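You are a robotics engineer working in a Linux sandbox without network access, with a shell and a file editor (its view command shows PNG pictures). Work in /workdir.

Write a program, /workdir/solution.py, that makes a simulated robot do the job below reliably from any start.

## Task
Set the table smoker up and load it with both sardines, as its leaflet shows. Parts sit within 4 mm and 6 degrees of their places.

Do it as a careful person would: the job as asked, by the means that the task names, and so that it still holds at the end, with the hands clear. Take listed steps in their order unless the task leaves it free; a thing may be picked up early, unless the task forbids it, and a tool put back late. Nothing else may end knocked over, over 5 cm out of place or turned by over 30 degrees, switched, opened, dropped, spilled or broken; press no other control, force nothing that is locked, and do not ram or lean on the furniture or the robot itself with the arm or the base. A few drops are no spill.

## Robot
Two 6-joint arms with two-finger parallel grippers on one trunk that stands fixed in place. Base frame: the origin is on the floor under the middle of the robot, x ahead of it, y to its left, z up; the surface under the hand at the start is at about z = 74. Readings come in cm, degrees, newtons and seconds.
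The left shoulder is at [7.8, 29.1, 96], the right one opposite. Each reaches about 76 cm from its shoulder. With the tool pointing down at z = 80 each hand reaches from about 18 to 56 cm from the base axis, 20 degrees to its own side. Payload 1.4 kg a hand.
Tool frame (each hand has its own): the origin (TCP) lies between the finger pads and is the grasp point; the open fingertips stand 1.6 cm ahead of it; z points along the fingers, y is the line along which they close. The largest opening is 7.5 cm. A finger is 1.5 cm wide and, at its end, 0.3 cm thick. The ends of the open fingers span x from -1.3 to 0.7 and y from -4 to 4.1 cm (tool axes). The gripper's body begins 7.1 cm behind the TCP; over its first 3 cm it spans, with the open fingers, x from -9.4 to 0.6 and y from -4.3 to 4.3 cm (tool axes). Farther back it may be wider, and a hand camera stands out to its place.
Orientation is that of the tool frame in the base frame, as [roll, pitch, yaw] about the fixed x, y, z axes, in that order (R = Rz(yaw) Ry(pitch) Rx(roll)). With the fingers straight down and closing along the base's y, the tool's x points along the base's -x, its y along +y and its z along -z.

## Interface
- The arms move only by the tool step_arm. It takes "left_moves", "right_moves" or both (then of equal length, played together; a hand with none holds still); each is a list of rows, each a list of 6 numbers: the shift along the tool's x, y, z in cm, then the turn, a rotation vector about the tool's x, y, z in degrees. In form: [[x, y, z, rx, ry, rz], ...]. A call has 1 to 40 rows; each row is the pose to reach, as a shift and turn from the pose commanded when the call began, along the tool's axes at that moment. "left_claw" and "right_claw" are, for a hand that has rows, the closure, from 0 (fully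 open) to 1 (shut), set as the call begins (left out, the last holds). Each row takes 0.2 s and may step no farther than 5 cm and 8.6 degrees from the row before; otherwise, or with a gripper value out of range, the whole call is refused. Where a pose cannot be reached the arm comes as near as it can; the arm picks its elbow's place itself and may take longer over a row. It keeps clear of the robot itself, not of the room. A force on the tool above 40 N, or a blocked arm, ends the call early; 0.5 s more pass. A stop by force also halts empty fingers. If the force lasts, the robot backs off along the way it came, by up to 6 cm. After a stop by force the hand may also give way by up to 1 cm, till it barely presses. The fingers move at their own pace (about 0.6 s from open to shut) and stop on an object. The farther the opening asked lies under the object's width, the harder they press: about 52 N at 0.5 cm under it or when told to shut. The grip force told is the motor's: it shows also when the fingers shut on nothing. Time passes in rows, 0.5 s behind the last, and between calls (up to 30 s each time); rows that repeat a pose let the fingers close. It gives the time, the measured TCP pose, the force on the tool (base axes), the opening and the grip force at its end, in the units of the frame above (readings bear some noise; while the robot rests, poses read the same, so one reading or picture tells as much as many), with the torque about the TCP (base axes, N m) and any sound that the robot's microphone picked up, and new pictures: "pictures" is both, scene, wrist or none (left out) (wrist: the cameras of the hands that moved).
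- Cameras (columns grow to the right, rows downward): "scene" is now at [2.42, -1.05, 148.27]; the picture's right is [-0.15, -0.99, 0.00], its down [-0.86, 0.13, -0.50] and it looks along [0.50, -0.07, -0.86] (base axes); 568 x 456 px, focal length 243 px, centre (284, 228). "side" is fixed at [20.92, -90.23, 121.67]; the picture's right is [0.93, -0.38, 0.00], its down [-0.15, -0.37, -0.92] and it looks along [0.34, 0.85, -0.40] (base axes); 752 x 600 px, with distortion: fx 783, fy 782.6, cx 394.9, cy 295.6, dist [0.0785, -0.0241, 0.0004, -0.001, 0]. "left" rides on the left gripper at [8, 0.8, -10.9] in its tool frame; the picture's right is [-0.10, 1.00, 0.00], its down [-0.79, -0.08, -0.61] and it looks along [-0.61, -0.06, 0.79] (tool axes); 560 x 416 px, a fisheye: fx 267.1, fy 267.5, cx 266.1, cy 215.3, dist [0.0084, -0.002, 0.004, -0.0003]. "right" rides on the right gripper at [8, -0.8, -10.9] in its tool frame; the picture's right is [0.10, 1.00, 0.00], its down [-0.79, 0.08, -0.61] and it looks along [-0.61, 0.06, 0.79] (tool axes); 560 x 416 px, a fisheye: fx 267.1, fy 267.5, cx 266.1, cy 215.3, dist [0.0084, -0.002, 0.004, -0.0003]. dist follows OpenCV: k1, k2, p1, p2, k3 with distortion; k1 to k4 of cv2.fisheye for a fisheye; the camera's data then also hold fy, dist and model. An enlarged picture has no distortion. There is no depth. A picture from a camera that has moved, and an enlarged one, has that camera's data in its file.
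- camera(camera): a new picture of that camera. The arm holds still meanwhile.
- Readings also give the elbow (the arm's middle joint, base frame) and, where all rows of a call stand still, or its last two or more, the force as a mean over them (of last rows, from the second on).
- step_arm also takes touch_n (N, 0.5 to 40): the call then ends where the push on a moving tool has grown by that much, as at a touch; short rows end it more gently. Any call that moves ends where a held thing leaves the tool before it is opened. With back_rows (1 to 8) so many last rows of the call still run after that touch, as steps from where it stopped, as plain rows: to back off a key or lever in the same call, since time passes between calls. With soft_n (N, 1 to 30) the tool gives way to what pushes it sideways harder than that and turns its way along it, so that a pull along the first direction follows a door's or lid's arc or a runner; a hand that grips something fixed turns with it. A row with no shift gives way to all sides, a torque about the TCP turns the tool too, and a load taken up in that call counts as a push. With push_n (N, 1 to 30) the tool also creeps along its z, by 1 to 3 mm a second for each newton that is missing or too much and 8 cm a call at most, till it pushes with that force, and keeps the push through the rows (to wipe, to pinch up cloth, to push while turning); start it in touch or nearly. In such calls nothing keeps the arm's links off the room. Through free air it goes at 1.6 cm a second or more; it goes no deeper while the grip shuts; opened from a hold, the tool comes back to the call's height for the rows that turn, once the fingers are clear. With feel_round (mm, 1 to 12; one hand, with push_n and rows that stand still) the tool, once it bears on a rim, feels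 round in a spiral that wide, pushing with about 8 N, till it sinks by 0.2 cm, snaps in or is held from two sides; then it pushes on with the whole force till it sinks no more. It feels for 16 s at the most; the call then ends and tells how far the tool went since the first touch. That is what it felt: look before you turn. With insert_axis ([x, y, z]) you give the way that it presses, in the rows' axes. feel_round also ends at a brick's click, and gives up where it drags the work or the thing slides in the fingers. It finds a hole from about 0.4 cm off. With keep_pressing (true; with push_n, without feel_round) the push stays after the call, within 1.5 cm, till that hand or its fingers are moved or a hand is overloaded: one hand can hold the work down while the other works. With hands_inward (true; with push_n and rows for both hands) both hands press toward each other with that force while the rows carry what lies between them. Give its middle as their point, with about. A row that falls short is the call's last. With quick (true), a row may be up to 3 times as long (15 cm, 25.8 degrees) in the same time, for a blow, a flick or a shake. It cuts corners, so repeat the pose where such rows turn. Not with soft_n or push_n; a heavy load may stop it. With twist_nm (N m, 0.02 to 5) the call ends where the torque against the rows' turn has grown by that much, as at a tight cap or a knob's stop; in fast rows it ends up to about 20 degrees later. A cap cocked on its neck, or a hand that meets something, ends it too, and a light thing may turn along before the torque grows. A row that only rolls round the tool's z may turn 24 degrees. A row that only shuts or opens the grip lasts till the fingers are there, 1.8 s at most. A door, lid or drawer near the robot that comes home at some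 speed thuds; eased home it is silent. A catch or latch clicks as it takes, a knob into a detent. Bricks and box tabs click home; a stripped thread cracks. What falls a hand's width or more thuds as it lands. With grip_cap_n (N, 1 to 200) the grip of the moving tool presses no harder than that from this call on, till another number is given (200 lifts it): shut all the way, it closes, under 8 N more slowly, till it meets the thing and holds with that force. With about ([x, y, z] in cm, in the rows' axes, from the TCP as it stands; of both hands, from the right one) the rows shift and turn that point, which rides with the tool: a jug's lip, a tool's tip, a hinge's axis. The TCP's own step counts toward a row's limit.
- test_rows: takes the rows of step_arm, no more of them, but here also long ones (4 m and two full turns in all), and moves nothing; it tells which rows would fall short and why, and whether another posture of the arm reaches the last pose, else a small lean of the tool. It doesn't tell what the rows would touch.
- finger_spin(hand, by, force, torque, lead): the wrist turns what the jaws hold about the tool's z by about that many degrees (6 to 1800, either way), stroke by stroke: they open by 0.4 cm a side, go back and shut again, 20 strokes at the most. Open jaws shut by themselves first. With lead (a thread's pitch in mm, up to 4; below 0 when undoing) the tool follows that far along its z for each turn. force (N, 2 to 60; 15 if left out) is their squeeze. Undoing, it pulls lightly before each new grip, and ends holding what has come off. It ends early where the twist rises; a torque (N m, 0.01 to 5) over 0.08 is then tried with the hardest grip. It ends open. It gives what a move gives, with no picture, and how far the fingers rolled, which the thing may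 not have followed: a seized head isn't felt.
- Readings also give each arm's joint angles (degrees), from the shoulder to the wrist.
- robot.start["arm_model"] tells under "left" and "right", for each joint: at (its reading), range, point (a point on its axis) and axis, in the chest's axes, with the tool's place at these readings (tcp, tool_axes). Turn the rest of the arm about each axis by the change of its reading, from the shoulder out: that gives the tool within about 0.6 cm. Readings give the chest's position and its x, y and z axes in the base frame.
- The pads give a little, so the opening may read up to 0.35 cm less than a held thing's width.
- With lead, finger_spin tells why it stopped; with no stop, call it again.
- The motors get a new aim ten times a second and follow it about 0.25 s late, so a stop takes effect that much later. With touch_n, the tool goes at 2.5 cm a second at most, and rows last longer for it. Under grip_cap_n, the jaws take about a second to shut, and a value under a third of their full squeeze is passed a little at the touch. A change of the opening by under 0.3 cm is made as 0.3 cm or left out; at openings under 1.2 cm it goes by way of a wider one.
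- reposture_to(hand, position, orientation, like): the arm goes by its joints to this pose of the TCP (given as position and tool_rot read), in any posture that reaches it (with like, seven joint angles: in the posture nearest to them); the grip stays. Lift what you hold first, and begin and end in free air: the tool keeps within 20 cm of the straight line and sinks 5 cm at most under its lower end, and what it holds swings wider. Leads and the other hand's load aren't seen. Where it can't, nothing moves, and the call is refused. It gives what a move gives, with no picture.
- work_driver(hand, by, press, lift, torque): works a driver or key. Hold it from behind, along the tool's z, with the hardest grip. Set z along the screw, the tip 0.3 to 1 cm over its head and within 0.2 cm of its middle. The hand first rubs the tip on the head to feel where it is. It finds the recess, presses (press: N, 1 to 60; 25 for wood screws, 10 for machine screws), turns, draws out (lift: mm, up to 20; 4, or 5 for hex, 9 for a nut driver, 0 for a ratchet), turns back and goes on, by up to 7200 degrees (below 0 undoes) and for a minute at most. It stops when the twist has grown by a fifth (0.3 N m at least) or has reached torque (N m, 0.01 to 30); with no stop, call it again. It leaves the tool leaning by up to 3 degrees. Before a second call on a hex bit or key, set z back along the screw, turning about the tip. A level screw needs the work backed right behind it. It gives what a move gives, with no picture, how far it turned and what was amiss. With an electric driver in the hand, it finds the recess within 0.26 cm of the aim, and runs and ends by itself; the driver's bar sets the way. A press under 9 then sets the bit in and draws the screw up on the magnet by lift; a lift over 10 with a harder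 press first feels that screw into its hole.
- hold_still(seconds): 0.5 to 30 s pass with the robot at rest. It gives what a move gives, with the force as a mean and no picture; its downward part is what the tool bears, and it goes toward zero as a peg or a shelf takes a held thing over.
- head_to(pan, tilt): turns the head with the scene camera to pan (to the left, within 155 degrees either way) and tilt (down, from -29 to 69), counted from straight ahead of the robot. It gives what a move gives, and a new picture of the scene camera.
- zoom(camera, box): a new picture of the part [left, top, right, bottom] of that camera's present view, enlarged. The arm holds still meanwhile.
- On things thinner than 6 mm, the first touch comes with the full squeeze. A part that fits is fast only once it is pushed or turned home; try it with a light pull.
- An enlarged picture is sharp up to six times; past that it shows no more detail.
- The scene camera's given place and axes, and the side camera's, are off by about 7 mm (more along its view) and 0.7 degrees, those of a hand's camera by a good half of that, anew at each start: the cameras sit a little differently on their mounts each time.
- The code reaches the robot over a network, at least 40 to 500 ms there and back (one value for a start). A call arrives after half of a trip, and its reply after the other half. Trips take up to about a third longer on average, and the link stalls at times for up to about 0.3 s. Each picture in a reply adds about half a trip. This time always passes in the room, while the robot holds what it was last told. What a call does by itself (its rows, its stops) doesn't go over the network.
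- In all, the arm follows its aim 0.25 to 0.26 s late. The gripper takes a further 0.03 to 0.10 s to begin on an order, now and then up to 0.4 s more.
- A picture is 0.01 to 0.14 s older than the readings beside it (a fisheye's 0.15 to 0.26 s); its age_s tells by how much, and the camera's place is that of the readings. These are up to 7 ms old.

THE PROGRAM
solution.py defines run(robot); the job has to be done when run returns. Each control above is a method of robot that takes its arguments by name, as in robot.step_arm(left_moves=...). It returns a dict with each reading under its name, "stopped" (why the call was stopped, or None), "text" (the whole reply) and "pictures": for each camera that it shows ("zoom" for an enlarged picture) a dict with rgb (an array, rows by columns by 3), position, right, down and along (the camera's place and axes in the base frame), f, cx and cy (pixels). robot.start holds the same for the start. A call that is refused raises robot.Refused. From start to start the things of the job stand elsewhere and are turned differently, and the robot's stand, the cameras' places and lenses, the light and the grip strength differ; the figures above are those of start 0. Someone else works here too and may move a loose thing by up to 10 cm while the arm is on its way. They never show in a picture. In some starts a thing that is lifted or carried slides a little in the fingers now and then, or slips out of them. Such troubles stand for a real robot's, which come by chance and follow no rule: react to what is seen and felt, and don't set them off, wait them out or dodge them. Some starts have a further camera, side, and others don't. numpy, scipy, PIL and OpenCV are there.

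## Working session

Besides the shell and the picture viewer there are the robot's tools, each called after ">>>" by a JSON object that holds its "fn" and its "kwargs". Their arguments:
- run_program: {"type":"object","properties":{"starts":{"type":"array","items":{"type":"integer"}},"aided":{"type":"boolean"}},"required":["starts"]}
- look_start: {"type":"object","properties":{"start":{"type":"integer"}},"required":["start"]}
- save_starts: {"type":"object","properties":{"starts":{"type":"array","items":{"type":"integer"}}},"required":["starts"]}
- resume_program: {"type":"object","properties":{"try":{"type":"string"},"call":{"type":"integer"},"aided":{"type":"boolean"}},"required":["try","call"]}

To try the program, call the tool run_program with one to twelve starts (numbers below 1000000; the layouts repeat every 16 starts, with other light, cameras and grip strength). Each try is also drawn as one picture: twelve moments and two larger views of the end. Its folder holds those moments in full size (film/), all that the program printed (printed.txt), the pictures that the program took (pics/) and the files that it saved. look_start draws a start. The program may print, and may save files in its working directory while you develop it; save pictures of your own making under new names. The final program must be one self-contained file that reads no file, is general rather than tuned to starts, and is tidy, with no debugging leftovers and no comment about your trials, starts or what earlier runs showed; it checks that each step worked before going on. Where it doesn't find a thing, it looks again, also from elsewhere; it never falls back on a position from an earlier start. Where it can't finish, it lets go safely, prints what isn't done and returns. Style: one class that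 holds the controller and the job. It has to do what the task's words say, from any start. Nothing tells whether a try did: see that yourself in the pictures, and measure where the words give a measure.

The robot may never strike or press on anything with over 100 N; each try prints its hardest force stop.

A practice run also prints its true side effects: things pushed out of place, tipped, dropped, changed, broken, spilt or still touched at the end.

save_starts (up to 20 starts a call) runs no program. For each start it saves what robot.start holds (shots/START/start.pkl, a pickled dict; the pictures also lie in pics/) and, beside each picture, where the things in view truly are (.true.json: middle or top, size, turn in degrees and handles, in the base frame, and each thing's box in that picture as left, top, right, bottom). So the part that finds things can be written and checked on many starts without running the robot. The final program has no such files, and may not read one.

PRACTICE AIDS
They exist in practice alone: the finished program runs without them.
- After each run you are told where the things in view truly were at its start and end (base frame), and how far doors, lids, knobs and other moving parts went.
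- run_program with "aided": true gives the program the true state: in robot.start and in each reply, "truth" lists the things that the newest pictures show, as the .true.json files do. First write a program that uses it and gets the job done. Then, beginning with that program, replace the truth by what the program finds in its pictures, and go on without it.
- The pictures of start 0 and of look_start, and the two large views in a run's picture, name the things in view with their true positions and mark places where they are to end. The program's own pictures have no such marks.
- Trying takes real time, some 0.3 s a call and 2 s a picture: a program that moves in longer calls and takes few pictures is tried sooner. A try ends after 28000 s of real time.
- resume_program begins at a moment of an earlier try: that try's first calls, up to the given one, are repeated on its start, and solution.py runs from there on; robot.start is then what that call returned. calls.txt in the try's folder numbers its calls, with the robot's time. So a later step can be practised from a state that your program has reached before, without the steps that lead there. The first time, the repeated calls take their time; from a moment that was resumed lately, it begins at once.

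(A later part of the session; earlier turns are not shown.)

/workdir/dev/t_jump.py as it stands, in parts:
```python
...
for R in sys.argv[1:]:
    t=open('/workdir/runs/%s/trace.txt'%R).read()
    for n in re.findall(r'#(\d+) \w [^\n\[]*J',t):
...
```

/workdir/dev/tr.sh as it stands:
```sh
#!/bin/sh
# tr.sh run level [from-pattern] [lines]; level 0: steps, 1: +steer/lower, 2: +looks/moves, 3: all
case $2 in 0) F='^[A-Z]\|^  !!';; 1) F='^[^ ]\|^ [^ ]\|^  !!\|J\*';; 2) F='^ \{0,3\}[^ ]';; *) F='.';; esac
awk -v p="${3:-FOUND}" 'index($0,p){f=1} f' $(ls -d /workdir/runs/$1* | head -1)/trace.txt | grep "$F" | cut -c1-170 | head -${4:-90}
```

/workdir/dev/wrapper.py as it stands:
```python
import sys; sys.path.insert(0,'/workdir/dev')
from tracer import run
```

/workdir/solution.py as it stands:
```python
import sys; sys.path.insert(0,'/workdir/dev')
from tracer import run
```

View /workdir/v/a.png

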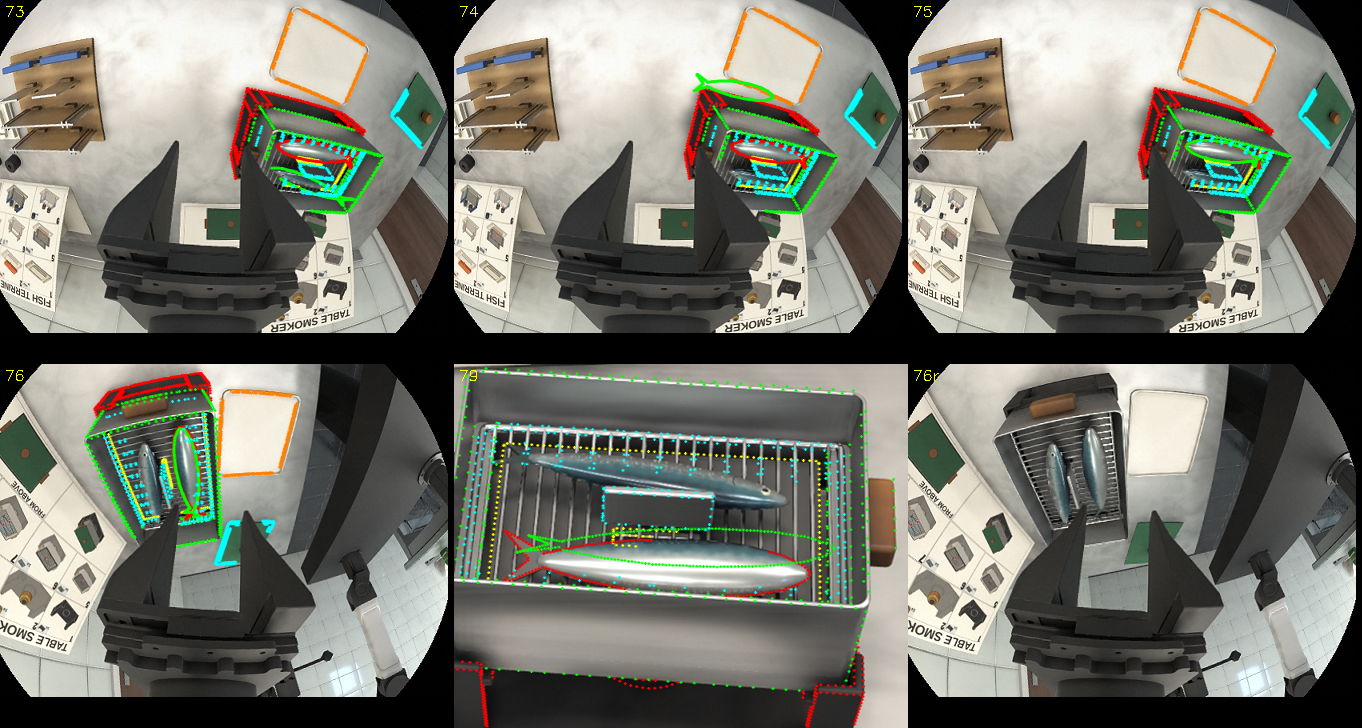

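```bash
cd /workdir; grep -H "^DROP" runs/0[0-2]*/trace.txt | grep -v "^runs/029\|^runs/026\|^runs/027" | sed 's#runs/##; s#/trace.txt##' | cut -c1-110; echo; grep -h "SEATED sardine" runs/0[0-2]*/trace.txt | sed 's/.*true \[//; s/\].*//' | awk '{print int($5/10)*10}' | sort -n | uniq -c
```

```text
014_start4:DROP sardine 2 from 88.7 [36.8 -19.2 73.3]
014_start5:DROP plate from 85.4 [50.9 -24.6 74.2]
014_start7:DROP stand from 79.9 [61.2 -6.7 75.7]
014_start7:DROP stand from 80.4 [59.1 -8.6 75.6]
014_start7:DROP plate from 86.6 [55.6 -39.0 74.4]
017_start14:DROP cup from 88.9 [33.2 -21.6 74.1]
017_start14:DROP lid from 78.9 [36.0 18.9 74.7]
018_start18:DROP stand from 81.7 [46.8 -3.2 76.1]
018_start18:DROP pan from 78.3 [44.7 23.4 74.1]
019_start29:DROP rack from 89.0 [36.8 -24.1 74.0]
019_start29:DROP rack from 82.9 [37.0 -24.1 74.1]
019_start31:DROP cup from 77.4 [31.4 -11.6 74.0]
019_start31:DROP cup from 81.0 [44.6 -6.0 81.0]
019_start34:DROP pan from 78.3 [45.3 23.5 74.1]
019_start35:DROP cup from 81.0 [47.5 5.4 81.0]
020_start38:DROP rack from 77.9 [35.1 -24.2 73.9]
020_start39:DROP stand from 81.8 [62.1 -16.5 77.0]
020_start39:DROP stand from 80.8 [61.3 -19.7 75.6]
020_start39:DROP plate from 78.0 [56.5 -37.9 74.2]
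020_start59:DROP burner from 82.6 [44.5 -12.1 74.0]
021_start38:DROP stand from 79.7 [56.2 5.3 75.3]
021_start57:DROP stand from 79.5 [56.8 -6.4 75.7]
021_start58:DROP burner from 83.7 [45.1 -18.5 74.1]
021_start75:DROP burner from 77.2 [46.8 -12.1 74.0]
025_start45:DROP cup from 77.6 [29.5 -7.2 74.0]
025_start45:DROP rack from 85.1 [36.9 -23.7 73.9]
025_start46:DROP stand from 77.8 [57.0 -4.9 75.0]
025_start47:DROP cup from 90.7 [32.2 -11.0 74.1]
025_start74:DROP stand from 78.5 [61.4 -8.1 75.1]
028_start54:DROP lid from 77.6 [35.2 31.1 74.4]
028_start55:DROP stand from 79.7 [61.2 -7.9 75.7]
028_start55:DROP stand from 80.1 [61.6 -7.9 75.7]
028_start55:DROP plate from 84.7 [56.2 -39.4 77.5]
028_start64:DROP plate from 91.5 [56.2 -34.1 74.7]
028_start64:DROP sardine 2 from 88.1 [39.5 -2.6 73.5]
028_start67:DROP pan from 79.4 [54.0 30.1 74.2]
028_start67:DROP sardine 1 from 91.2 [48.1 -4.0 83.8]
028_start89:DROP stand from 77.0 [61.2 2.8 75.2]
028_start89:DROP stand from 77.2 [56.9 -5.4 75.6]
028_start90:DROP stand from 79.6 [63.5 -11.2 75.4]
028_start90:DROP cup from 78.2 [38.1 -16.9 74.0]
028_start90:DROP plate from 78.4 [58.6 -34.3 74.2]

    130 0
      1 160
```

```bash
cd /workdir/dev; rm -f inject.pkl drops limit; cp wrapper.py ../solution.py; cp main.py /tmp/main_031.py
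```

```text
(no output)
```

>>> {"fn": "run_program", "kwargs": {"starts": [65,66,68,69,70,71,72,76,77,78,79,80], "aided": true}}

```text
start 65: the program ran to its end; ended at 840 s after 488 calls; force stops 0; side effects: none; picture: runs/031_start65/film.png
truly, at the start (base frame, cm): smoker stand middle [51.6, 5.3, 77.7], turned -83.0 degrees; spirit burner middle [38.2, -5.9, 75.8], turned -178.0 degrees; smoke pan middle [47.5, 29.0, 77.9], turned -88.0 degrees; wood chip cup middle [30.9, -6.1, 75.0], turned -163.0 degrees; drip plate middle [57.3, -20.9, 75.7], turned 109.0 degrees; wire rack middle [39.1, -19.8, 75.5], turned -176.0 degrees; sardine middle [27.9, 9.9, 75.2], turned -86.0 degrees; sardine middle [33.5, 10.3, 75.2], turned -86.0 degrees; smoker lid middle [28.1, 34.6, 75.9], turned -85.0 degrees; sardine tray middle [30.7, 10.1, 74.4], turned -86.0 degrees; wall clamp middle [32.4, -38.3, 76.5], turned 0.0 degrees; end wall middle [37.2, -39.0, 78.5], turned -90.0 degrees
truly, at the end (base frame, cm): smoker stand middle [46.2, 3.3, 77.7], turned -83.0 degrees; spirit burner middle [46.1, 3.3, 76.4], turned -96.0 degrees; smoke pan middle [46.2, 3.2, 84.1], turned -83.0 degrees; wood chip cup middle [46.2, 3.2, 81.6], turned -49.0 degrees; drip plate middle [46.2, 3.1, 82.3], turned 97.0 degrees; wire rack middle [46.2, 3.1, 85.7], turned -82.0 degrees; sardine middle [43.6, 2.8, 85.4], turned -82.0 degrees; sardine middle [48.9, 3.7, 85.4], turned -81.0 degrees; smoker lid middle [46.2, 3.1, 89.2], turned -83.0 degrees; wall clamp middle [32.4, -38.3, 76.5], turned 0.0 degrees; end wall middle [37.2, -39.0, 78.5], turned -90.0 degrees; wall clamp middle [32.4, -48.7, 76.5], turned 0.0 degrees; end wall middle [37.2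, -48.0, 78.5], turned -90.0 degrees; long wall middle [42.0, -43.5, 78.5], turned -90.0 degrees; draining rack middle [39.6, -43.5, 75.0], turned -90.0 degrees; long wall middle [46.8, -43.5, 78.5], turned -90.0 degrees
done 8 looks 216 real 1502 [(557, 'reseat rack'), (835, 'The smoker is set up and loaded.')]

start 66: the program ran to its end; ended at 828 s after 423 calls; force stops 0; side effects: none; picture: runs/031_start66/film.png
truly, at the start (base frame, cm): smoker stand middle [50.1, -5.3, 77.7], turned 116.0 degrees; spirit burner middle [35.4, -12.3, 75.8], turned -86.0 degrees; smoke pan middle [45.0, 23.3, 77.9], turned -99.0 degrees; wood chip cup middle [27.3, -11.8, 75.0], turned -71.0 degrees; drip plate middle [52.0, -28.1, 75.7], turned -163.0 degrees; wire rack middle [31.6, -31.2, 75.5], turned -115.0 degrees; sardine middle [26.3, 1.8, 75.2], turned -90.0 degrees; sardine middle [31.9, 1.8, 75.2], turned -90.0 degrees; smoker lid middle [28.2, 21.9, 75.9], turned -84.0 degrees; sardine tray middle [29.1, 1.8, 74.4], turned -90.0 degrees; wall clamp middle [32.4, -48.3, 76.5], turned 0.0 degrees; end wall middle [37.2, -49.0, 78.5], turned -90.0 degrees; table smoker leaflet middle [74.0, -7.1, 87.3], turned -95.0 degrees
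truly, at the end (base frame, cm): smoker stand middle [42.8, -5.6, 77.7], turned 86.0 degrees; spirit burner middle [42.9, -5.6, 76.4], turned -42.0 degrees; smoke pan middle [42.7, -5.7, 84.1], turned -94.0 degrees; wood chip cup middle [42.8, -5.7, 81.6], turned -166.0 degrees; drip plate middle [42.5, -8.8, 85.3], turned -95.0 degrees; wire rack middle [31.6, -31.2, 75.5], turned -115.0 degrees; sardine middle [26.3, 1.8, 75.2], turned -90.0 degrees; sardine middle [31.9, 1.8, 75.2], turned -90.0 degrees; smoker lid middle [28.2, 21.9, 75.9], turned -84.0 degrees; wall clamp middle [32.4, -48.3, 76.5], turned 0.0 degrees; end wall middle [37.2, -49.0, 78.5], turned -90.0 degrees; long wall middle [42.0, -53.5, 78.5], turned -90.0 degrees; end wall middle [37.2, -58.0, 78.5], turned -90.0 degrees; wall clamp middle [32.4, -58.7, 76.5], turned 0.0 degrees; draining rack middle [39.6, -53.5, 75.0], turned -90.0 degrees; long wall middle [46.8, -53.5, 78.5], turned -90.0 degrees
done 3 looks 179 real 1558 [(128, 'right  4 (right hand): held thing left tool; c'), (445, 'right  4 (right hand): held thing left tool; c'), (492, 'not found: plate'), (533, 'not found: plate'), (575, 'not found: plate'), (617, 'not found: plate'), (658, 'not found: plate'), (699, 'not found: plate'), (739, 'not found: plate'), (780, 'not found: plate'), (821, 'not found: plate'), (828, 'Not done: plate, rack, sardine 1, sardine 2, l')]

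start 68: the program ran to its end; ended at 1860 s after 925 calls; force stops 0; side effects: none; picture: runs/031_start68/film.png
truly, at the start (base frame, cm): smoker stand middle [55.1, 2.7, 77.7], turned 179.0 degrees; spirit burner middle [46.9, -9.7, 75.8], turned -128.0 degrees; smoke pan middle [56.1, 24.6, 77.9], turned -89.0 degrees; wood chip cup middle [31.5, -12.7, 75.0], turned 39.0 degrees; drip plate middle [60.3, -26.1, 75.7], turned -94.0 degrees; wire rack middle [33.8, -30.1, 75.5], turned -100.0 degrees; sardine middle [30.8, 1.1, 75.2], turned -86.0 degrees; sardine middle [36.4, 1.5, 75.2], turned -86.0 degrees; smoker lid middle [40.0, 21.9, 75.9], turned -92.0 degrees; sardine tray middle [33.6, 1.3, 74.4], turned -86.0 degrees; wall clamp middle [37.4, -48.3, 76.5], turned 0.0 degrees; end wall middle [42.2, -49.0, 78.5], turned -90.0 degrees
truly, at the end (base frame, cm): smoker stand middle [45.7, -6.9, 78.1], turned -109.0 degrees; spirit burner middle [45.6, -6.9, 76.8], turned -12.0 degrees; smoke pan middle [46.0, -7.1, 84.5], turned -109.0 degrees; wood chip cup middle [46.0, -7.0, 82.0], turned -88.0 degrees; drip plate middle [45.8, -6.9, 82.7], turned -109.0 degrees; wire rack middle [46.1, -7.2, 86.1], turned 71.0 degrees; sardine middle [43.7, -6.2, 86.0], turned -109.0 degrees; sardine middle [48.6, -8.0, 85.6], turned -109.0 degrees; smoker lid middle [46.4, -7.3, 89.6], turned -109.0 degrees; wall clamp middle [37.4, -48.3, 76.5], turned 0.0 degrees; end wall middle [42.2, -49.0, 78.5], turned -90.0 degrees; wall clamp middle [37.4, -58.7, 76.5], turned 0.0 degrees; long wall middle [47.0, -53.5, 78.5], turned -90.0 degrees; end wall middle [42.2, -58.0, 78.5], turned -90.0 degrees; draining rack middle [44.6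, -53.5, 75.0], turned -90.0 degrees; long wall middle [51.8, -53.5, 78.5], turned -90.0 degrees
done 8 looks 405 real 2686 [(385, 'reseat pan'), (488, 'reseat pan'), (561, 'cup is not where it was'), (887, 'plate is not in hand as it was'), (897, 'right  4 (right hand): held thing left tool; c'), (987, 'reseat plate'), (1057, 'reseat plate'), (1269, 'rack does not go into its seat'), (1282, 'put rack'), (1852, 'The smoker is set up and loaded.')]

start 69: the program ran to its end; ended at 1136 s after 543 calls; force stops 0; side effects: none; picture: runs/031_start69/film.png
truly, at the start (base frame, cm): smoker stand middle [52.0, 5.3, 77.7], turned -82.0 degrees; spirit burner middle [37.8, -9.2, 75.8], turned 150.0 degrees; smoke pan middle [48.9, 29.2, 77.9], turned -88.0 degrees; wood chip cup middle [26.2, -4.3, 75.0], turned -155.0 degrees; drip plate middle [50.3, -24.8, 75.7], turned -22.0 degrees; wire rack middle [30.3, -25.1, 75.5], turned -5.0 degrees; sardine middle [30.1, 8.7, 75.2], turned -92.0 degrees; sardine middle [35.7, 8.6, 75.2], turned -92.0 degrees; smoker lid middle [29.2, 28.1, 75.9], turned -88.0 degrees; sardine tray middle [32.9, 8.7, 74.4], turned -92.0 degrees; wall clamp middle [32.4, -43.3, 76.5], turned 0.0 degrees; end wall middle [37.2, -44.0, 78.5], turned -90.0 degrees
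truly, at the end (base frame, cm): smoker stand middle [42.9, -8.1, 77.7], turned -162.0 degrees; spirit burner middle [42.9, -8.2, 76.4], turned 119.0 degrees; smoke pan middle [43.0, -8.1, 84.1], turned -162.0 degrees; wood chip cup middle [43.0, -8.2, 81.6], turned -120.0 degrees; drip plate middle [43.0, -8.2, 82.3], turned 18.0 degrees; wire rack middle [43.1, -8.0, 85.7], turned 18.0 degrees; sardine middle [43.7, -10.9, 85.4], turned -162.0 degrees; sardine middle [42.1, -5.5, 85.4], turned -162.0 degrees; smoker lid middle [43.0, -8.2, 89.2], turned -162.0 degrees; wall clamp middle [32.4, -43.3, 76.5], turned 0.0 degrees; end wall middle [37.2, -44.0, 78.5], turned -90.0 degrees; long wall middle [42.0, -48.5, 78.5], turned -90.0 degrees; wall clamp middle [32.4, -53.7, 76.5], turned 0.0 degrees; end wall middle [37.2, -53.0, 78.5], turned -90.0 degrees; draining rack middle [39.6, -48.5, 75.0], turned -90.0 degrees; long wall middle [46.8, -48.5, 78.5], turned -90.0 degrees
done 8 looks 233 real 1719 [(181, 'left  12 (left hand): held thing left tool; co'), (1129, 'The smoker is set up and loaded.')]

start 70: the program ran to its end; ended at 1100 s after 538 calls; force stops 0; side effects: none; picture: runs/031_start70/film.png
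truly, at the start (base frame, cm): smoker stand middle [53.9, 6.4, 77.7], turned -98.0 degrees; spirit burner middle [38.7, -7.0, 75.8], turned -95.0 degrees; smoke pan middle [56.7, 30.1, 77.9], turned -78.0 degrees; wood chip cup middle [29.2, -7.0, 75.0], turned -117.0 degrees; drip plate middle [54.6, -24.3, 75.7], turned 42.0 degrees; wire rack middle [35.5, -24.5, 75.5], turned -84.0 degrees; sardine middle [31.8, 8.2, 75.2], turned -85.0 degrees; sardine middle [37.4, 8.7, 75.2], turned -85.0 degrees; smoker lid middle [34.0, 30.2, 75.9], turned 90.0 degrees; sardine tray middle [34.6, 8.5, 74.4], turned -85.0 degrees; wall clamp middle [37.4, -43.3, 76.5], turned 0.0 degrees; end wall middle [42.2, -44.0, 78.5], turned -90.0 degrees
truly, at the end (base frame, cm): smoker stand middle [45.4, -4.0, 77.7], turned -125.0 degrees; spirit burner middle [45.5, -4.0, 76.4], turned -41.0 degrees; smoke pan middle [45.5, -4.0, 84.1], turned -125.0 degrees; wood chip cup middle [45.5, -4.0, 81.6], turned 147.0 degrees; drip plate middle [45.4, -3.9, 82.3], turned 55.0 degrees; wire rack middle [45.5, -3.9, 85.7], turned -125.0 degrees; sardine middle [43.0, -2.5, 85.4], turned -125.0 degrees; sardine middle [47.8, -5.6, 85.4], turned -125.0 degrees; smoker lid middle [45.5, -4.0, 89.2], turned 55.0 degrees; wall clamp middle [37.4, -43.3, 76.5], turned 0.0 degrees; end wall middle [42.2, -44.0, 78.5], turned -90.0 degrees; wall clamp middle [37.4, -53.7, 76.5], turned 0.0 degrees; end wall middle [42.2, -53.0, 78.5], turned -90.0 degrees; long wall middle [47.0, -48.5, 78.5], turned -90.0 degrees; draining rack middle [44.6, -48.5, 75.0], turned -90.0 degrees; long wall middle [51.8, -48.5, 78.5], turned -90.0 degrees
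done 8 looks 235 real 1719 [(748, 'put sardine 1'), (1092, 'The smoker is set up and loaded.')]

start 71: the program ran to its end; ended at 1016 s after 514 calls; force stops 0; side effects: none; picture: runs/031_start71/film.png
truly, at the start (base frame, cm): smoker stand middle [58.2, -7.9, 77.7], turned -89.0 degrees; spirit burner middle [52.6, -24.5, 75.8], turned -10.0 degrees; smoke pan middle [54.3, 14.2, 77.9], turned 174.0 degrees; wood chip cup middle [42.0, -16.6, 75.0], turned -67.0 degrees; drip plate middle [55.5, -38.6, 75.7], turned -3.0 degrees; wire rack middle [34.9, -32.2, 75.5], turned -107.0 degrees; sardine middle [35.4, -3.7, 75.2], turned -85.0 degrees; sardine middle [40.9, -3.3, 75.2], turned -85.0 degrees; smoker lid middle [35.4, 17.7, 75.9], turned -91.0 degrees; sardine tray middle [38.2, -3.5, 74.4], turned -85.0 degrees
truly, at the end (base frame, cm): smoker stand middle [53.8, -20.6, 77.7], turned -136.0 degrees; spirit burner middle [53.8, -20.6, 76.4], turned 24.0 degrees; smoke pan middle [53.8, -20.6, 84.1], turned -136.0 degrees; wood chip cup middle [53.8, -20.5, 81.6], turned -68.0 degrees; drip plate middle [54.0, -20.5, 82.3], turned 44.0 degrees; wire rack middle [54.0, -20.6, 85.7], turned -136.0 degrees; sardine middle [51.9, -18.6, 85.4], turned -137.0 degrees; sardine middle [55.9, -22.6, 85.4], turned -136.0 degrees; smoker lid middle [53.9, -20.7, 89.2], turned -136.0 degrees; wall clamp middle [37.4, -53.3, 76.5], turned 0.0 degrees; end wall middle [42.2, -54.0, 78.5], turned -90.0 degrees; long wall middle [47.0, -58.5, 78.5], turned -90.0 degrees; wall clamp middle [37.4, -63.7, 76.5], turned 0.0 degrees; end wall middle [42.2, -63.0, 78.5], turned -90.0 degrees; draining rack middle [44.6, -58.5,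 75.0], turned -90.0 degrees; long wall middle [51.8, -58.5, 78.5], turned -90.0 degrees
done 8 looks 221 real 1616 [(172, 'right  6 (right hand): held thing left tool; c'), (1009, 'The smoker is set up and loaded.')]

start 72: the program ran to its end; ended at 1025 s after 551 calls; force stops 0; side effects: none; picture: runs/031_start72/film.png
truly, at the start (base frame, cm): smoker stand middle [50.9, 3.8, 77.7], turned -94.0 degrees; spirit burner middle [35.7, -9.0, 75.8], turned -126.0 degrees; smoke pan middle [53.0, 26.9, 77.9], turned -93.0 degrees; wood chip cup middle [51.7, -12.7, 75.0], turned -82.0 degrees; drip plate middle [52.2, -23.5, 75.7], turned 6.0 degrees; wire rack middle [31.2, -26.6, 75.5], turned -120.0 degrees; sardine middle [29.1, 6.3, 75.2], turned -91.0 degrees; sardine middle [34.7, 6.2, 75.2], turned -91.0 degrees; smoker lid middle [36.7, 27.3, 75.9], turned -90.0 degrees; sardine tray middle [31.9, 6.2, 74.4], turned -91.0 degrees; wall clamp middle [32.4, -43.3, 76.5], turned 0.0 degrees; end wall middle [37.2, -44.0, 78.5], turned -90.0 degrees; long wall middle [42.0, -48.5, 78.5], turned -90.0 degrees; draining rack middle [39.6, -48.5, 75.0], turned -90.0 degrees; long wall middle [46.8, -48.5, 78.5], turned -90.0 degrees
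truly, at the end (base frame, cm): smoker stand middle [45.1, 2.2, 77.7], turned -95.0 degrees; spirit burner middle [45.0, 2.3, 76.4], turned -56.0 degrees; smoke pan middle [45.1, 2.1, 84.1], turned -95.0 degrees; wood chip cup middle [45.2, 2.2, 81.6], turned -88.0 degrees; drip plate middle [45.1, 2.2, 82.3], turned 85.0 degrees; wire rack middle [45.0, 2.0, 85.7], turned -95.0 degrees; sardine middle [42.3, 2.4, 85.4], turned -95.0 degrees; sardine middle [47.9, 1.8, 85.4], turned -94.0 degrees; smoker lid middle [45.2, 2.1, 89.2], turned -95.0 degrees; wall clamp middle [32.4, -43.3, 76.5], turned 0.0 degrees; end wall middle [37.2, -44.0, 78.5], turned -90.0 degrees; wall clamp middle [32.4, -53.7, 76.5], turned 0.0 degrees; long wall middle [42.0, -48.5, 78.5], turned -90.0 degrees; end wall middle [37.2, -53.0, 78.5], turned -90.0 degrees; draining rack middle [39.6, -48.5, 75.0], turned -90.0 degrees; long wall middle [46.8, -48.5, 78.5], turned -90.0 degrees
done 8 looks 234 real 1657 [(1018, 'The smoker is set up and loaded.')]

start 76: the program ran to its end; ended at 1118 s after 569 calls; force stops 0; side effects: none; picture: runs/031_start76/film.png
truly, at the start (base frame, cm): smoker stand middle [55.0, -5.6, 77.7], turned -99.0 degrees; spirit burner middle [41.8, -15.8, 75.8], turned -71.0 degrees; smoke pan middle [53.1, 23.1, 77.9], turned -73.0 degrees; wood chip cup middle [32.6, -17.0, 75.0], turned -137.0 degrees; drip plate middle [62.9, -29.6, 75.7], turned -110.0 degrees; wire rack middle [42.0, -32.1, 75.5], turned -93.0 degrees; sardine middle [34.2, 1.5, 75.2], turned -92.0 degrees; sardine middle [39.8, 1.3, 75.2], turned -92.0 degrees; smoker lid middle [33.6, 24.1, 75.9], turned -72.0 degrees; sardine tray middle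 [37.0, 1.4, 74.4], turned -92.0 degrees; wall clamp middle [37.4, -48.3, 76.5], turned 0.0 degrees; end wall middle [42.2, -49.0, 78.5], turned -90.0 degrees
truly, at the end (base frame, cm): smoker stand middle [49.4, -10.7, 77.7], turned -99.0 degrees; spirit burner middle [49.4, -10.6, 76.4], turned -20.0 degrees; smoke pan middle [49.5, -10.8, 84.1], turned -99.0 degrees; wood chip cup middle [49.5, -10.7, 81.6], turned -86.0 degrees; drip plate middle [49.6, -10.8, 82.3], turned -99.0 degrees; wire rack middle [49.5, -10.7, 85.7], turned -99.0 degrees; sardine middle [46.7, -10.4, 85.4], turned -99.0 degrees; sardine middle [52.3, -11.2, 85.4], turned -98.0 degrees; smoker lid middle [49.4, -10.7, 89.2], turned -99.0 degrees; wall clamp middle [37.4, -48.3, 76.5], turned 0.0 degrees; end wall middle [42.2, -49.0, 78.5], turned -90.0 degrees; wall clamp middle [37.4, -58.7, 76.5], turned 0.0 degrees; long wall middle [47.0, -53.5, 78.5], turned -90.0 degrees; end wall middle [42.2, -58.0, 78.5], turned -90.0 degrees; draining rack middle [44.6, -53.5, 75.0], turned -90.0 degrees; long wall middle [51.8, -53.5, 78.5], turned -90.0 degrees
done 8 looks 250 real 1753 [(789, 'reseat rack'), (1111, 'The smoker is set up and loaded.')]

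start 77: the program ran to its end; ended at 1014 s after 505 calls; force stops 0; side effects: none; picture: runs/031_start77/film.png
truly, at the start (base frame, cm): smoker stand middle [52.0, 4.6, 77.7], turned -98.0 degrees; spirit burner middle [48.1, -12.6, 75.8], turned 22.0 degrees; smoke pan middle [51.3, 29.4, 77.9], turned -86.0 degrees; wood chip cup middle [29.2, -7.1, 75.0], turned -95.0 degrees; drip plate middle [63.0, -30.8, 75.7], turned -72.0 degrees; wire rack middle [36.1, -23.5, 75.5], turned -84.0 degrees; sardine middle [32.4, 5.9, 75.2], turned -90.0 degrees; sardine middle [38.0, 5.9, 75.2], turned -90.0 degrees; smoker lid middle [35.5, 26.5, 75.9], turned -91.0 degrees; sardine tray middle [35.2, 5.9, 74.4], turned -90.0 degrees; wall clamp middle [37.4, -43.3, 76.5], turned 0.0 degrees; end wall middle [42.2, -44.0, 78.5], turned -90.0 degrees
truly, at the end (base frame, cm): smoker stand middle [47.9, -3.9, 77.7], turned -114.0 degrees; spirit burner middle [47.9, -3.9, 76.4], turned 103.0 degrees; smoke pan middle [47.9, -3.9, 84.1], turned -114.0 degrees; wood chip cup middle [47.9, -3.9, 81.6], turned -179.0 degrees; drip plate middle [47.9, -3.9, 82.3], turned -114.0 degrees; wire rack middle [47.8, -3.8, 85.7], turned -113.0 degrees; sardine middle [45.4, -2.7, 85.4], turned -114.0 degrees; sardine middle [50.6, -4.8, 85.4], turned -113.0 degrees; smoker lid middle [47.9, -4.0, 89.2], turned -114.0 degrees; wall clamp middle [37.4, -43.3, 76.5], turned 0.0 degrees; end wall middle [42.2, -44.0, 78.5], turned -90.0 degrees; wall clamp middle [37.4, -53.7, 76.5], turned 0.0 degrees; end wall middle [42.2, -53.0, 78.5], turned -90.0 degrees; long wall middle [47.0, -48.5, 78.5], turned -90.0 degrees; draining rack middle [44.6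, -48.5, 75.0], turned -90.0 degrees; long wall middle [51.8, -48.5, 78.5], turned -90.0 degrees
done 8 looks 215 real 1637 [(1007, 'The smoker is set up and loaded.')]

start 78: the program ran to its end; ended at 924 s after 439 calls; force stops 0; side effects: none; picture: runs/031_start78/film.png
truly, at the start (base frame, cm): smoker stand middle [52.0, -6.0, 77.7], turned -84.0 degrees; spirit burner middle [40.6, -16.3, 75.8], turned -90.0 degrees; smoke pan middle [55.3, 18.1, 77.9], turned -79.0 degrees; wood chip cup middle [33.3, -21.1, 75.0], turned 170.0 degrees; drip plate middle [55.0, -25.6, 75.7], turned 171.0 degrees; wire rack middle [34.9, -35.8, 75.5], turned -25.0 degrees; sardine middle [32.1, -2.1, 75.2], turned -90.0 degrees; sardine middle [37.7, -2.1, 75.2], turned -90.0 degrees; smoker lid middle [35.3, 17.3, 75.9], turned -89.0 degrees; sardine tray middle [34.9, -2.1, 74.4], turned -90.0 degrees
truly, at the end (base frame, cm): smoker stand middle [49.3, -7.2, 77.7], turned -108.0 degrees; spirit burner middle [49.3, -7.3, 76.4], turned -112.0 degrees; smoke pan middle [49.3, -7.4, 84.1], turned -108.0 degrees; wood chip cup middle [49.4, -7.3, 81.6], turned -148.0 degrees; drip plate middle [53.0, -33.3, 75.7], turned -156.0 degrees; wire rack middle [34.9, -35.8, 75.5], turned -25.0 degrees; sardine middle [32.0, -2.1, 75.2], turned -91.0 degrees; sardine middle [37.6, -2.1, 75.2], turned -91.0 degrees; smoker lid middle [35.3, 17.3, 75.9], turned -89.0 degrees; wall clamp middle [37.4, -53.3, 76.5], turned 0.0 degrees; end wall middle [42.2, -54.0, 78.5], turned -90.0 degrees; long wall middle [47.0, -58.5, 78.5], turned -90.0 degrees; wall clamp middle [37.4, -63.7, 76.5], turned 0.0 degrees; end wall middle [42.2, -63.0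, 78.5], turned -90.0 degrees; draining rack middle [44.6, -58.5, 75.0], turned -90.0 degrees; long wall middle [51.8, -58.5, 78.5], turned -90.0 degrees
done 3 looks 174 real 1608 [(148, 'right  12 (right hand): held thing left tool; '), (522, 'right  25 (right hand): held thing left tool; '), (572, 'not found: plate'), (614, 'not found: plate'), (657, 'not found: plate'), (701, 'not found: plate'), (745, 'not found: plate'), (788, 'not found: plate'), (830, 'not found: plate'), (873, 'not found: plate'), (916, 'not found: plate'), (924, 'Not done: plate, rack, sardine 1, sardine 2, l')]

start 79: the program ran to its end; ended at 934 s after 557 calls; force stops 0; side effects: none; picture: runs/031_start79/film.png
truly, at the start (base frame, cm): smoker stand middle [54.2, 1.4, 77.7], turned -180.0 degrees; spirit burner middle [43.1, -11.6, 75.8], turned 19.0 degrees; smoke pan middle [52.1, 24.0, 77.9], turned -92.0 degrees; wood chip cup middle [31.8, -11.1, 75.0], turned 33.0 degrees; drip plate middle [54.1, -24.7, 75.7], turned -82.0 degrees; wire rack middle [36.2, -29.5, 75.5], turned -65.0 degrees; sardine middle [29.6, 5.5, 75.2], turned -90.0 degrees; sardine middle [35.2, 5.5, 75.2], turned -90.0 degrees; smoker lid middle [33.9, 25.5, 75.9], turned -93.0 degrees; sardine tray middle [32.4, 5.5, 74.4], turned -90.0 degrees; wall clamp middle [37.4, -48.3, 76.5], turned 0.0 degrees; end wall middle [42.2, -49.0, 78.5], turned -90.0 degrees
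truly, at the end (base frame, cm): smoker stand middle [44.1, -5.2, 77.7], turned -105.0 degrees; spirit burner middle [44.1, -5.2, 76.4], turned 95.0 degrees; smoke pan middle [44.2, -5.2, 84.1], turned -105.0 degrees; wood chip cup middle [44.2, -5.3, 81.6], turned -28.0 degrees; drip plate middle [44.2, -5.2, 82.3], turned 75.0 degrees; wire rack middle [44.1, -5.2, 85.7], turned 75.0 degrees; sardine middle [41.6, -4.5, 85.4], turned -104.0 degrees; sardine middle [46.9, -6.0, 85.4], turned -105.0 degrees; smoker lid middle [44.1, -5.3, 89.2], turned -105.0 degrees; wall clamp middle [37.4, -48.3, 76.5], turned 0.0 degrees; end wall middle [42.2, -49.0, 78.5], turned -90.0 degrees; wall clamp middle [37.4, -58.7, 76.5], turned 0.0 degrees; long wall middle [47.0, -53.5, 78.5], turned -90.0 degrees; end wall middle [42.2, -58.0, 78.5], turned -90.0 degrees; draining rack middle [44.6, -53.5, 75.0], turned -90.0 degrees; long wall middle [51.8, -53.5, 78.5], turned -90.0 degrees
done 8 looks 239 real 1625 [(422, 'plate is not where it was'), (929, 'The smoker is set up and loaded.')]

start 80: the program ran to its end; ended at 1100 s after 635 calls; force stops 0; side effects: none; picture: runs/031_start80/film.png
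truly, at the start (base frame, cm): smoker stand middle [54.5, -3.8, 77.7], turned 105.0 degrees; spirit burner middle [42.4, -20.0, 75.8], turned -109.0 degrees; smoke pan middle [58.3, 24.1, 77.9], turned -1.0 degrees; wood chip cup middle [30.6, -17.7, 75.0], turned -75.0 degrees; drip plate middle [55.8, -34.2, 75.7], turned -70.0 degrees; wire rack middle [38.6, -34.7, 75.5], turned 91.0 degrees; sardine middle [34.7, -3.1, 75.2], turned -87.0 degrees; sardine middle [40.3, -2.8, 75.2], turned -87.0 degrees; smoker lid middle [36.7, 19.3, 75.9], turned -96.0 degrees; sardine tray middle [37.5, -3.0, 74.4], turned -87.0 degrees; wall clamp middle [37.4, -53.3, 76.5], turned 0.0 degrees
truly, at the end (base frame, cm): smoker stand middle [49.4, -15.7, 77.7], turned 46.0 degrees; spirit burner middle [49.3, -15.7, 76.4], turned -78.0 degrees; smoke pan middle [49.3, -15.6, 84.1], turned 46.0 degrees; wood chip cup middle [49.3, -15.7, 81.6], turned -59.0 degrees; drip plate middle [49.5, -15.7, 82.3], turned -134.0 degrees; wire rack middle [49.5, -15.8, 85.7], turned 46.0 degrees; sardine middle [47.5, -13.8, 85.4], turned -135.0 degrees; sardine middle [51.4, -17.7, 85.4], turned -136.0 degrees; smoker lid middle [49.4, -15.6, 89.2], turned -135.0 degrees; wall clamp middle [37.4, -53.3, 76.5], turned 0.0 degrees; end wall middle [42.2, -54.0, 78.5], turned -90.0 degrees; wall clamp middle [37.4, -63.7, 76.5], turned 0.0 degrees; long wall middle [47.0, -58.5, 78.5], turned -90.0 degrees; end wall middle [42.2, -63.0, 78.5], turned -90.0 degrees; draining rack middle [44.6, -58.5, 75.0], turned -90.0 degrees; long wall middle [51.8, -58.5, 78.5], turned -90.0 degrees
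done 8 looks 264 real 1922 [(204, 'pan is not where it was'), (252, 'put pan'), (982, 'reseat sardine 2'), (1095, 'The smoker is set up and loaded.')]
```

```bash
cd /workdir; sh dev/tr.sh 031_start66 2 "PICK plate" 400 | cut -c1-150 | grep -v "^ relax\|s   $" | head -45; echo; sh dev/tr.sh 031_start78 2 "PICK plate" 400 | cut -c1-150 | grep -v "^ relax\|s   $" | head -45
```

```text
PICK plate right lean 10 [-0.1 0.0 4.3] side -163 t=397
  move r 20 dq [19.1 45.4 -38.4 -15.5 4.2 2.2] qerr [-0.0 -0.1 0.1 0.0 0.1 -0.1] err [-.03 -.00 .04] F [0 -1 2]
  grip right 2.8 -> 2.81 0.2
   #96 r pla*96 [-.42 .37 .88][-2.3 -0.3 -1.0] 
  move r 9 dq [-0.0 2.1 9.2 -13.8 -0.2 -0.4] qerr [-0.1 0.1 -0.4 0.6 -0.1 0.2] err [-.04 -.09 .07] F [2 1 3]
   #97 r pla*95 [-.21 -.01 -.04][0.1 -0.1 0.1] 
   #98 r pla*95 [.04 .17 -.09][0.0 -0.0 -0.1] 
 steer right 2 [.16 .11] side 0.21 z[-.40 -.37]
 lower right 0.1 2 [-.08 -.03] side 0.10 z[.14 .15] F [-1 0 3]
   #99 r pla*93 [.02 -.11 .05][0.1 0.0 0.0] 
  grip right 0.0 -> 0.29 55.6
  move r 9 dq [0.0 -2.9 -3.1 6.0 -0.0 -0.0] qerr [-0.1 0.2 -0.5 0.1 0.0 0.0] err [.19 -.03 .05] F [-1 0 -5]
   #100 r pla*94 [.02 -.04 .00][0.6 -0.3 0.4] 
SEAT plate far [42.5 -5.9 80.6] strain 0.0
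  move r 37 dq [32.1 -6.7 -20.5 32.3 6.1 -36.5] qerr [0.1 -0.4 0.3 -0.1 0.2 0.0] err [-.13 .12 .17] F [-3 -2 -1]
   #101 r plaJ*89 [.13 -.84 -.86][19.5 1.5 1.3] 
   #102 s pan*84 sta*83 plaJ*86 handJ* [1.16 -1.11 -.52][-0.4 0.7 0.8] err[-.01 .09 .08]0.1
  move r 15 dq [-7.5 -15.3 30.5 -27.2 17.7 -2.9] qerr [-0.2 0.1 -0.5 0.3 -0.3 -0.2] err [.21 -.14 .15] F [7 3 -0]
   #103 r plaJ*93 [.03 -.36 -.14][16.8 1.4 0.9] 
   #104 s pan*87 sta*83 pla*87 [.34 -.04 -.02][-0.1 0.1 0.3] err[.11 .24 .16]-0.2
  move r 6 dq [-0.0 -0.1 -3.4 3.5 0.0 -0.0] qerr [-0.1 0.1 0.2 -0.3 0.1 -0.0] err [.06 .01 -.14] F [-0 1 -6]
   #105 r pla*91 pan*60 [.01 -.01 -.00][0.5 0.1 0.1] 
   #106 s pan*91 sta*83 pla*88 [.14 -.01 -.03][-0.0 0.0 -0.0] err[.07 .20 .19]-0.1
DROP plate from 90.2 [42.2 -5.9 87.6]
TROUBLE the right hand was stopped: stopped in row 4 (right hand): the held thing left the tool; t
  grip right 1.8 -> 1.8 0.0
  move r 12 dq [-0.0 -0.9 -11.4 12.3 0.0 -0.0] qerr [0.0 -0.0 0.3 0.4 0.0 -0.2] err [-.22 -.07 -.17] F [-0 -0 -3]
   #107 r pla*68 [-.27 -1.01 .24][-1.5 -1.1 -0.9] 
  move r 24 dq [-39.0 -20.5 23.7 17.3 -42.8 38.9] qerr [0.2 0.5 0.4 -0.4 -0.1 0.5] err [.04 .09 -.35] F [-3 2 -3]
   #108 s pla 34  
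   #109 s pla 33  
   #110 s pla*14 [.00 .00 -.00][0.0 0.0 0.0] 
   #111 s pla 2 pan*67 sta*83 [.00 -.00 -.00][0.0 0.0 -0.0] err[-.02 .08 -.05]0.0
  move l 14 dq [-30.6 20.1 -24.4 4.7 -2.2 -33.8] qerr [-0.2 0.2 -0.2 0.4 -0.3 -0.5] err [-.11 -.18 .03] F [-6 2 -2]
   #112 l pla 16  
  move l 11 dq [-1.4 16.7 -25.7 -8.1 7.7 0.4] qerr [0.3 0.3 -1.0 0.8 -0.8 0.0] err [.04 .02 .24] F [-9 4 -4]
   #113 l   
  move l 19 dq [31.6 -35.3 50.6 3.0 -2.4 31.4] qerr [0.0 -1.3 1.3 -0.5 0.1 -0.0] err [-.40 -.08 .01] F [4 -1 1]
  move r 15 dq [31.8 19.7 -25.4 2.9 -0.6 32.2] qerr [0.0 -0.1 0.2 0.1 -0.1 -0.1] err [-.13 -.06 -.01] F [-6 -2 -3]
   #114 r   
  move r 11 dq [0.6 12.1 -15.9 -13.8 -2.4 -0.6] qerr [-0.1 -0.0 -0.3 0.0 0.4 -0.1] err [.07 .03 .15] F [-9 -3 -3]
   #115 r pla 41  
FOUND  missing {'plate'}
TROUBLE not found: plate
  move r 20 dq [-34.9 -30.8 40.7 11.7 6.5 -33.9] qerr [0.1 -0.6 0.4 0.1 -0.2 0.4] err [-.23 .07 .10] F [4 -0 1]

PICK plate right lean 25 [0.4 0.0 4.3] side 172 t=487
  move r 22 dq [23.0 38.5 -22.4 -40.5 -4.7 31.7] qerr [0.1 0.1 -0.1 0.3 -0.2 0.2] err [-.10 -.01 -.04] F [0 -0 3]
  grip right 2.8 -> 2.77 0.0
   #104 r pla*96 [-.60 .07 .20][-1.1 -1.1 -1.6] 
  move r 9 dq [0.5 3.8 6.6 -11.4 -2.1 -0.4] qerr [-0.1 -0.1 -0.2 0.2 0.3 0.0] err [.07 -.00 .15] F [1 -1 2]
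   #105 r pla*97 [-.02 .03 -.04][0.2 -0.0 -0.3] 
   #106 r pla*96 [-.03 .20 .02][-0.0 -0.1 0.1] 
 steer right 2 [.13 -.04] side 0.14 z[-.22 -.20]
 lower right 0.1 2 [.03 .08] side 0.08 z[.02 .04] F [-0 -0 2]
   #107 r pla*97 [-.01 -.19 .02][0.1 0.1 0.1] 
  grip right 0.0 -> 0.3 50.2
  move r 9 dq [0.0 -3.6 -2.5 6.1 -0.0 0.0] qerr [-0.1 -0.4 0.4 -1.0 0.0 -0.1] err [.28 -.02 .26] F [-0 0 -4]
   #108 r pla*92 [.05 -.03 .02][0.1 0.2 0.4] 
SEAT plate far [49.9 -6.7 80.5] strain 0.0
DROP plate from 91.7 [54.0 -16.9 87.1]
TROUBLE the right hand was stopped: stopped in row 25 (right hand): the held thing left the tool; 
  grip right 1.8 -> 1.81 0.1
  move r 12 dq [-0.0 3.1 -17.6 14.5 0.0 -0.0] qerr [0.0 0.5 -0.2 0.7 -0.1 0.0] err [-.20 -.02 -.37] F [-10 -2 -5]
   #109 r pla*17 [.38 -.55 .57][-0.8 0.6 -1.0] 
  move r 21 dq [-31.3 -37.5 57.7 5.1 -4.7 -7.5] qerr [0.3 -1.2 0.5 0.2 -0.1 0.1] err [-.28 .19 .23] F [4 0 1]
   #111 s pla 10  
   #112 s pla*14 [.00 .00 .00][0.0 -0.0 0.0] 
   #113 s pla*34 [-.00 -.00 .00][0.0 -0.0 -0.0] 
  move l 15 dq [-31.3 21.0 -25.1 2.1 -2.2 -34.9] qerr [0.2 0.8 -0.7 0.8 -0.4 0.1] err [-.06 .00 -.11] F [-7 2 -3]
   #114 l pla 17  
  move l 10 dq [-1.6 14.2 -22.2 -6.8 6.5 1.1] qerr [-0.0 -0.3 0.1 -0.7 -0.3 -0.1] err [.20 -.16 .18] F [-8 2 -3]
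   #115 l pla 11  
  move l 20 dq [32.6 -33.6 47.6 6.5 -3.5 32.4] qerr [0.2 -1.5 0.6 -0.1 -0.1 0.2] err [-.26 -.01 .34] F [4 -1 1]
  move r 15 dq [32.7 19.2 -23.5 2.0 -0.7 32.7] qerr [-0.1 0.1 0.1 0.4 0.1 -0.2] err [-.21 -.12 -.10] F [-6 -2 -3]
   #116 r   
  move r 11 dq [-0.3 10.4 -13.7 -15.6 -4.0 -0.8] qerr [-0.0 -0.2 -0.0 -0.6 -0.3 0.1] err [.28 -.04 .18] F [-8 -2 -2]
   #117 r pla 19  
FOUND  missing {'plate'}
TROUBLE not found: plate
  move r 20 dq [-34.3 -30.5 36.8 14.4 5.9 -32.9] qerr [-0.0 -0.6 0.2 0.2 0.1 0.0] err [-.16 .08 .16] F [6 -1 2]
   #119 s pla 10  
   #120 s pla*12 [.00 .00 .00][0.0 -0.0 0.0] 
  move l 15 dq [-31.9 23.9 -28.5 6.4 -1.8 -33.0] qerr [-0.0 0.4 -0.1 0.4 -0.2 -0.1] err [-.14 -.03 -.16] F [-6 2 -2]
   #121 l pla 17  
  move l 11 dq [-0.5 10.9 -19.3 -11.3 5.5 -0.3] qerr [-0.0 -0.6 0.8 -0.6 -0.1 0.1] err [-.02 -.03 .10] F [-8 3 -4]
   #122 l pla 14  
  move l 19 dq [32.6 -33.4 46.9 6.5 -3.5 32.0] qerr [-0.1 -0.8 -0.1 -0.1 0.3 -0.1] err [.04 .05 .32] F [3 0 2]
  move r 14 dq [31.7 20.5 -25.1 3.2 -0.2 32.5] qerr [0.0 0.1 -0.1 0.3 -0.1 -0.0] err [-.06 -.05 -.02] F [-5 -3 -2]
   #123 r   
  move r 11 dq [0.8 9.6 -12.1 -16.9 -4.6 -0.7] qerr [-0.0 0.2 -0.4 0.3 0.1 -0.1] err [.06 .02 .04] F [-8 -3 -3]
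```

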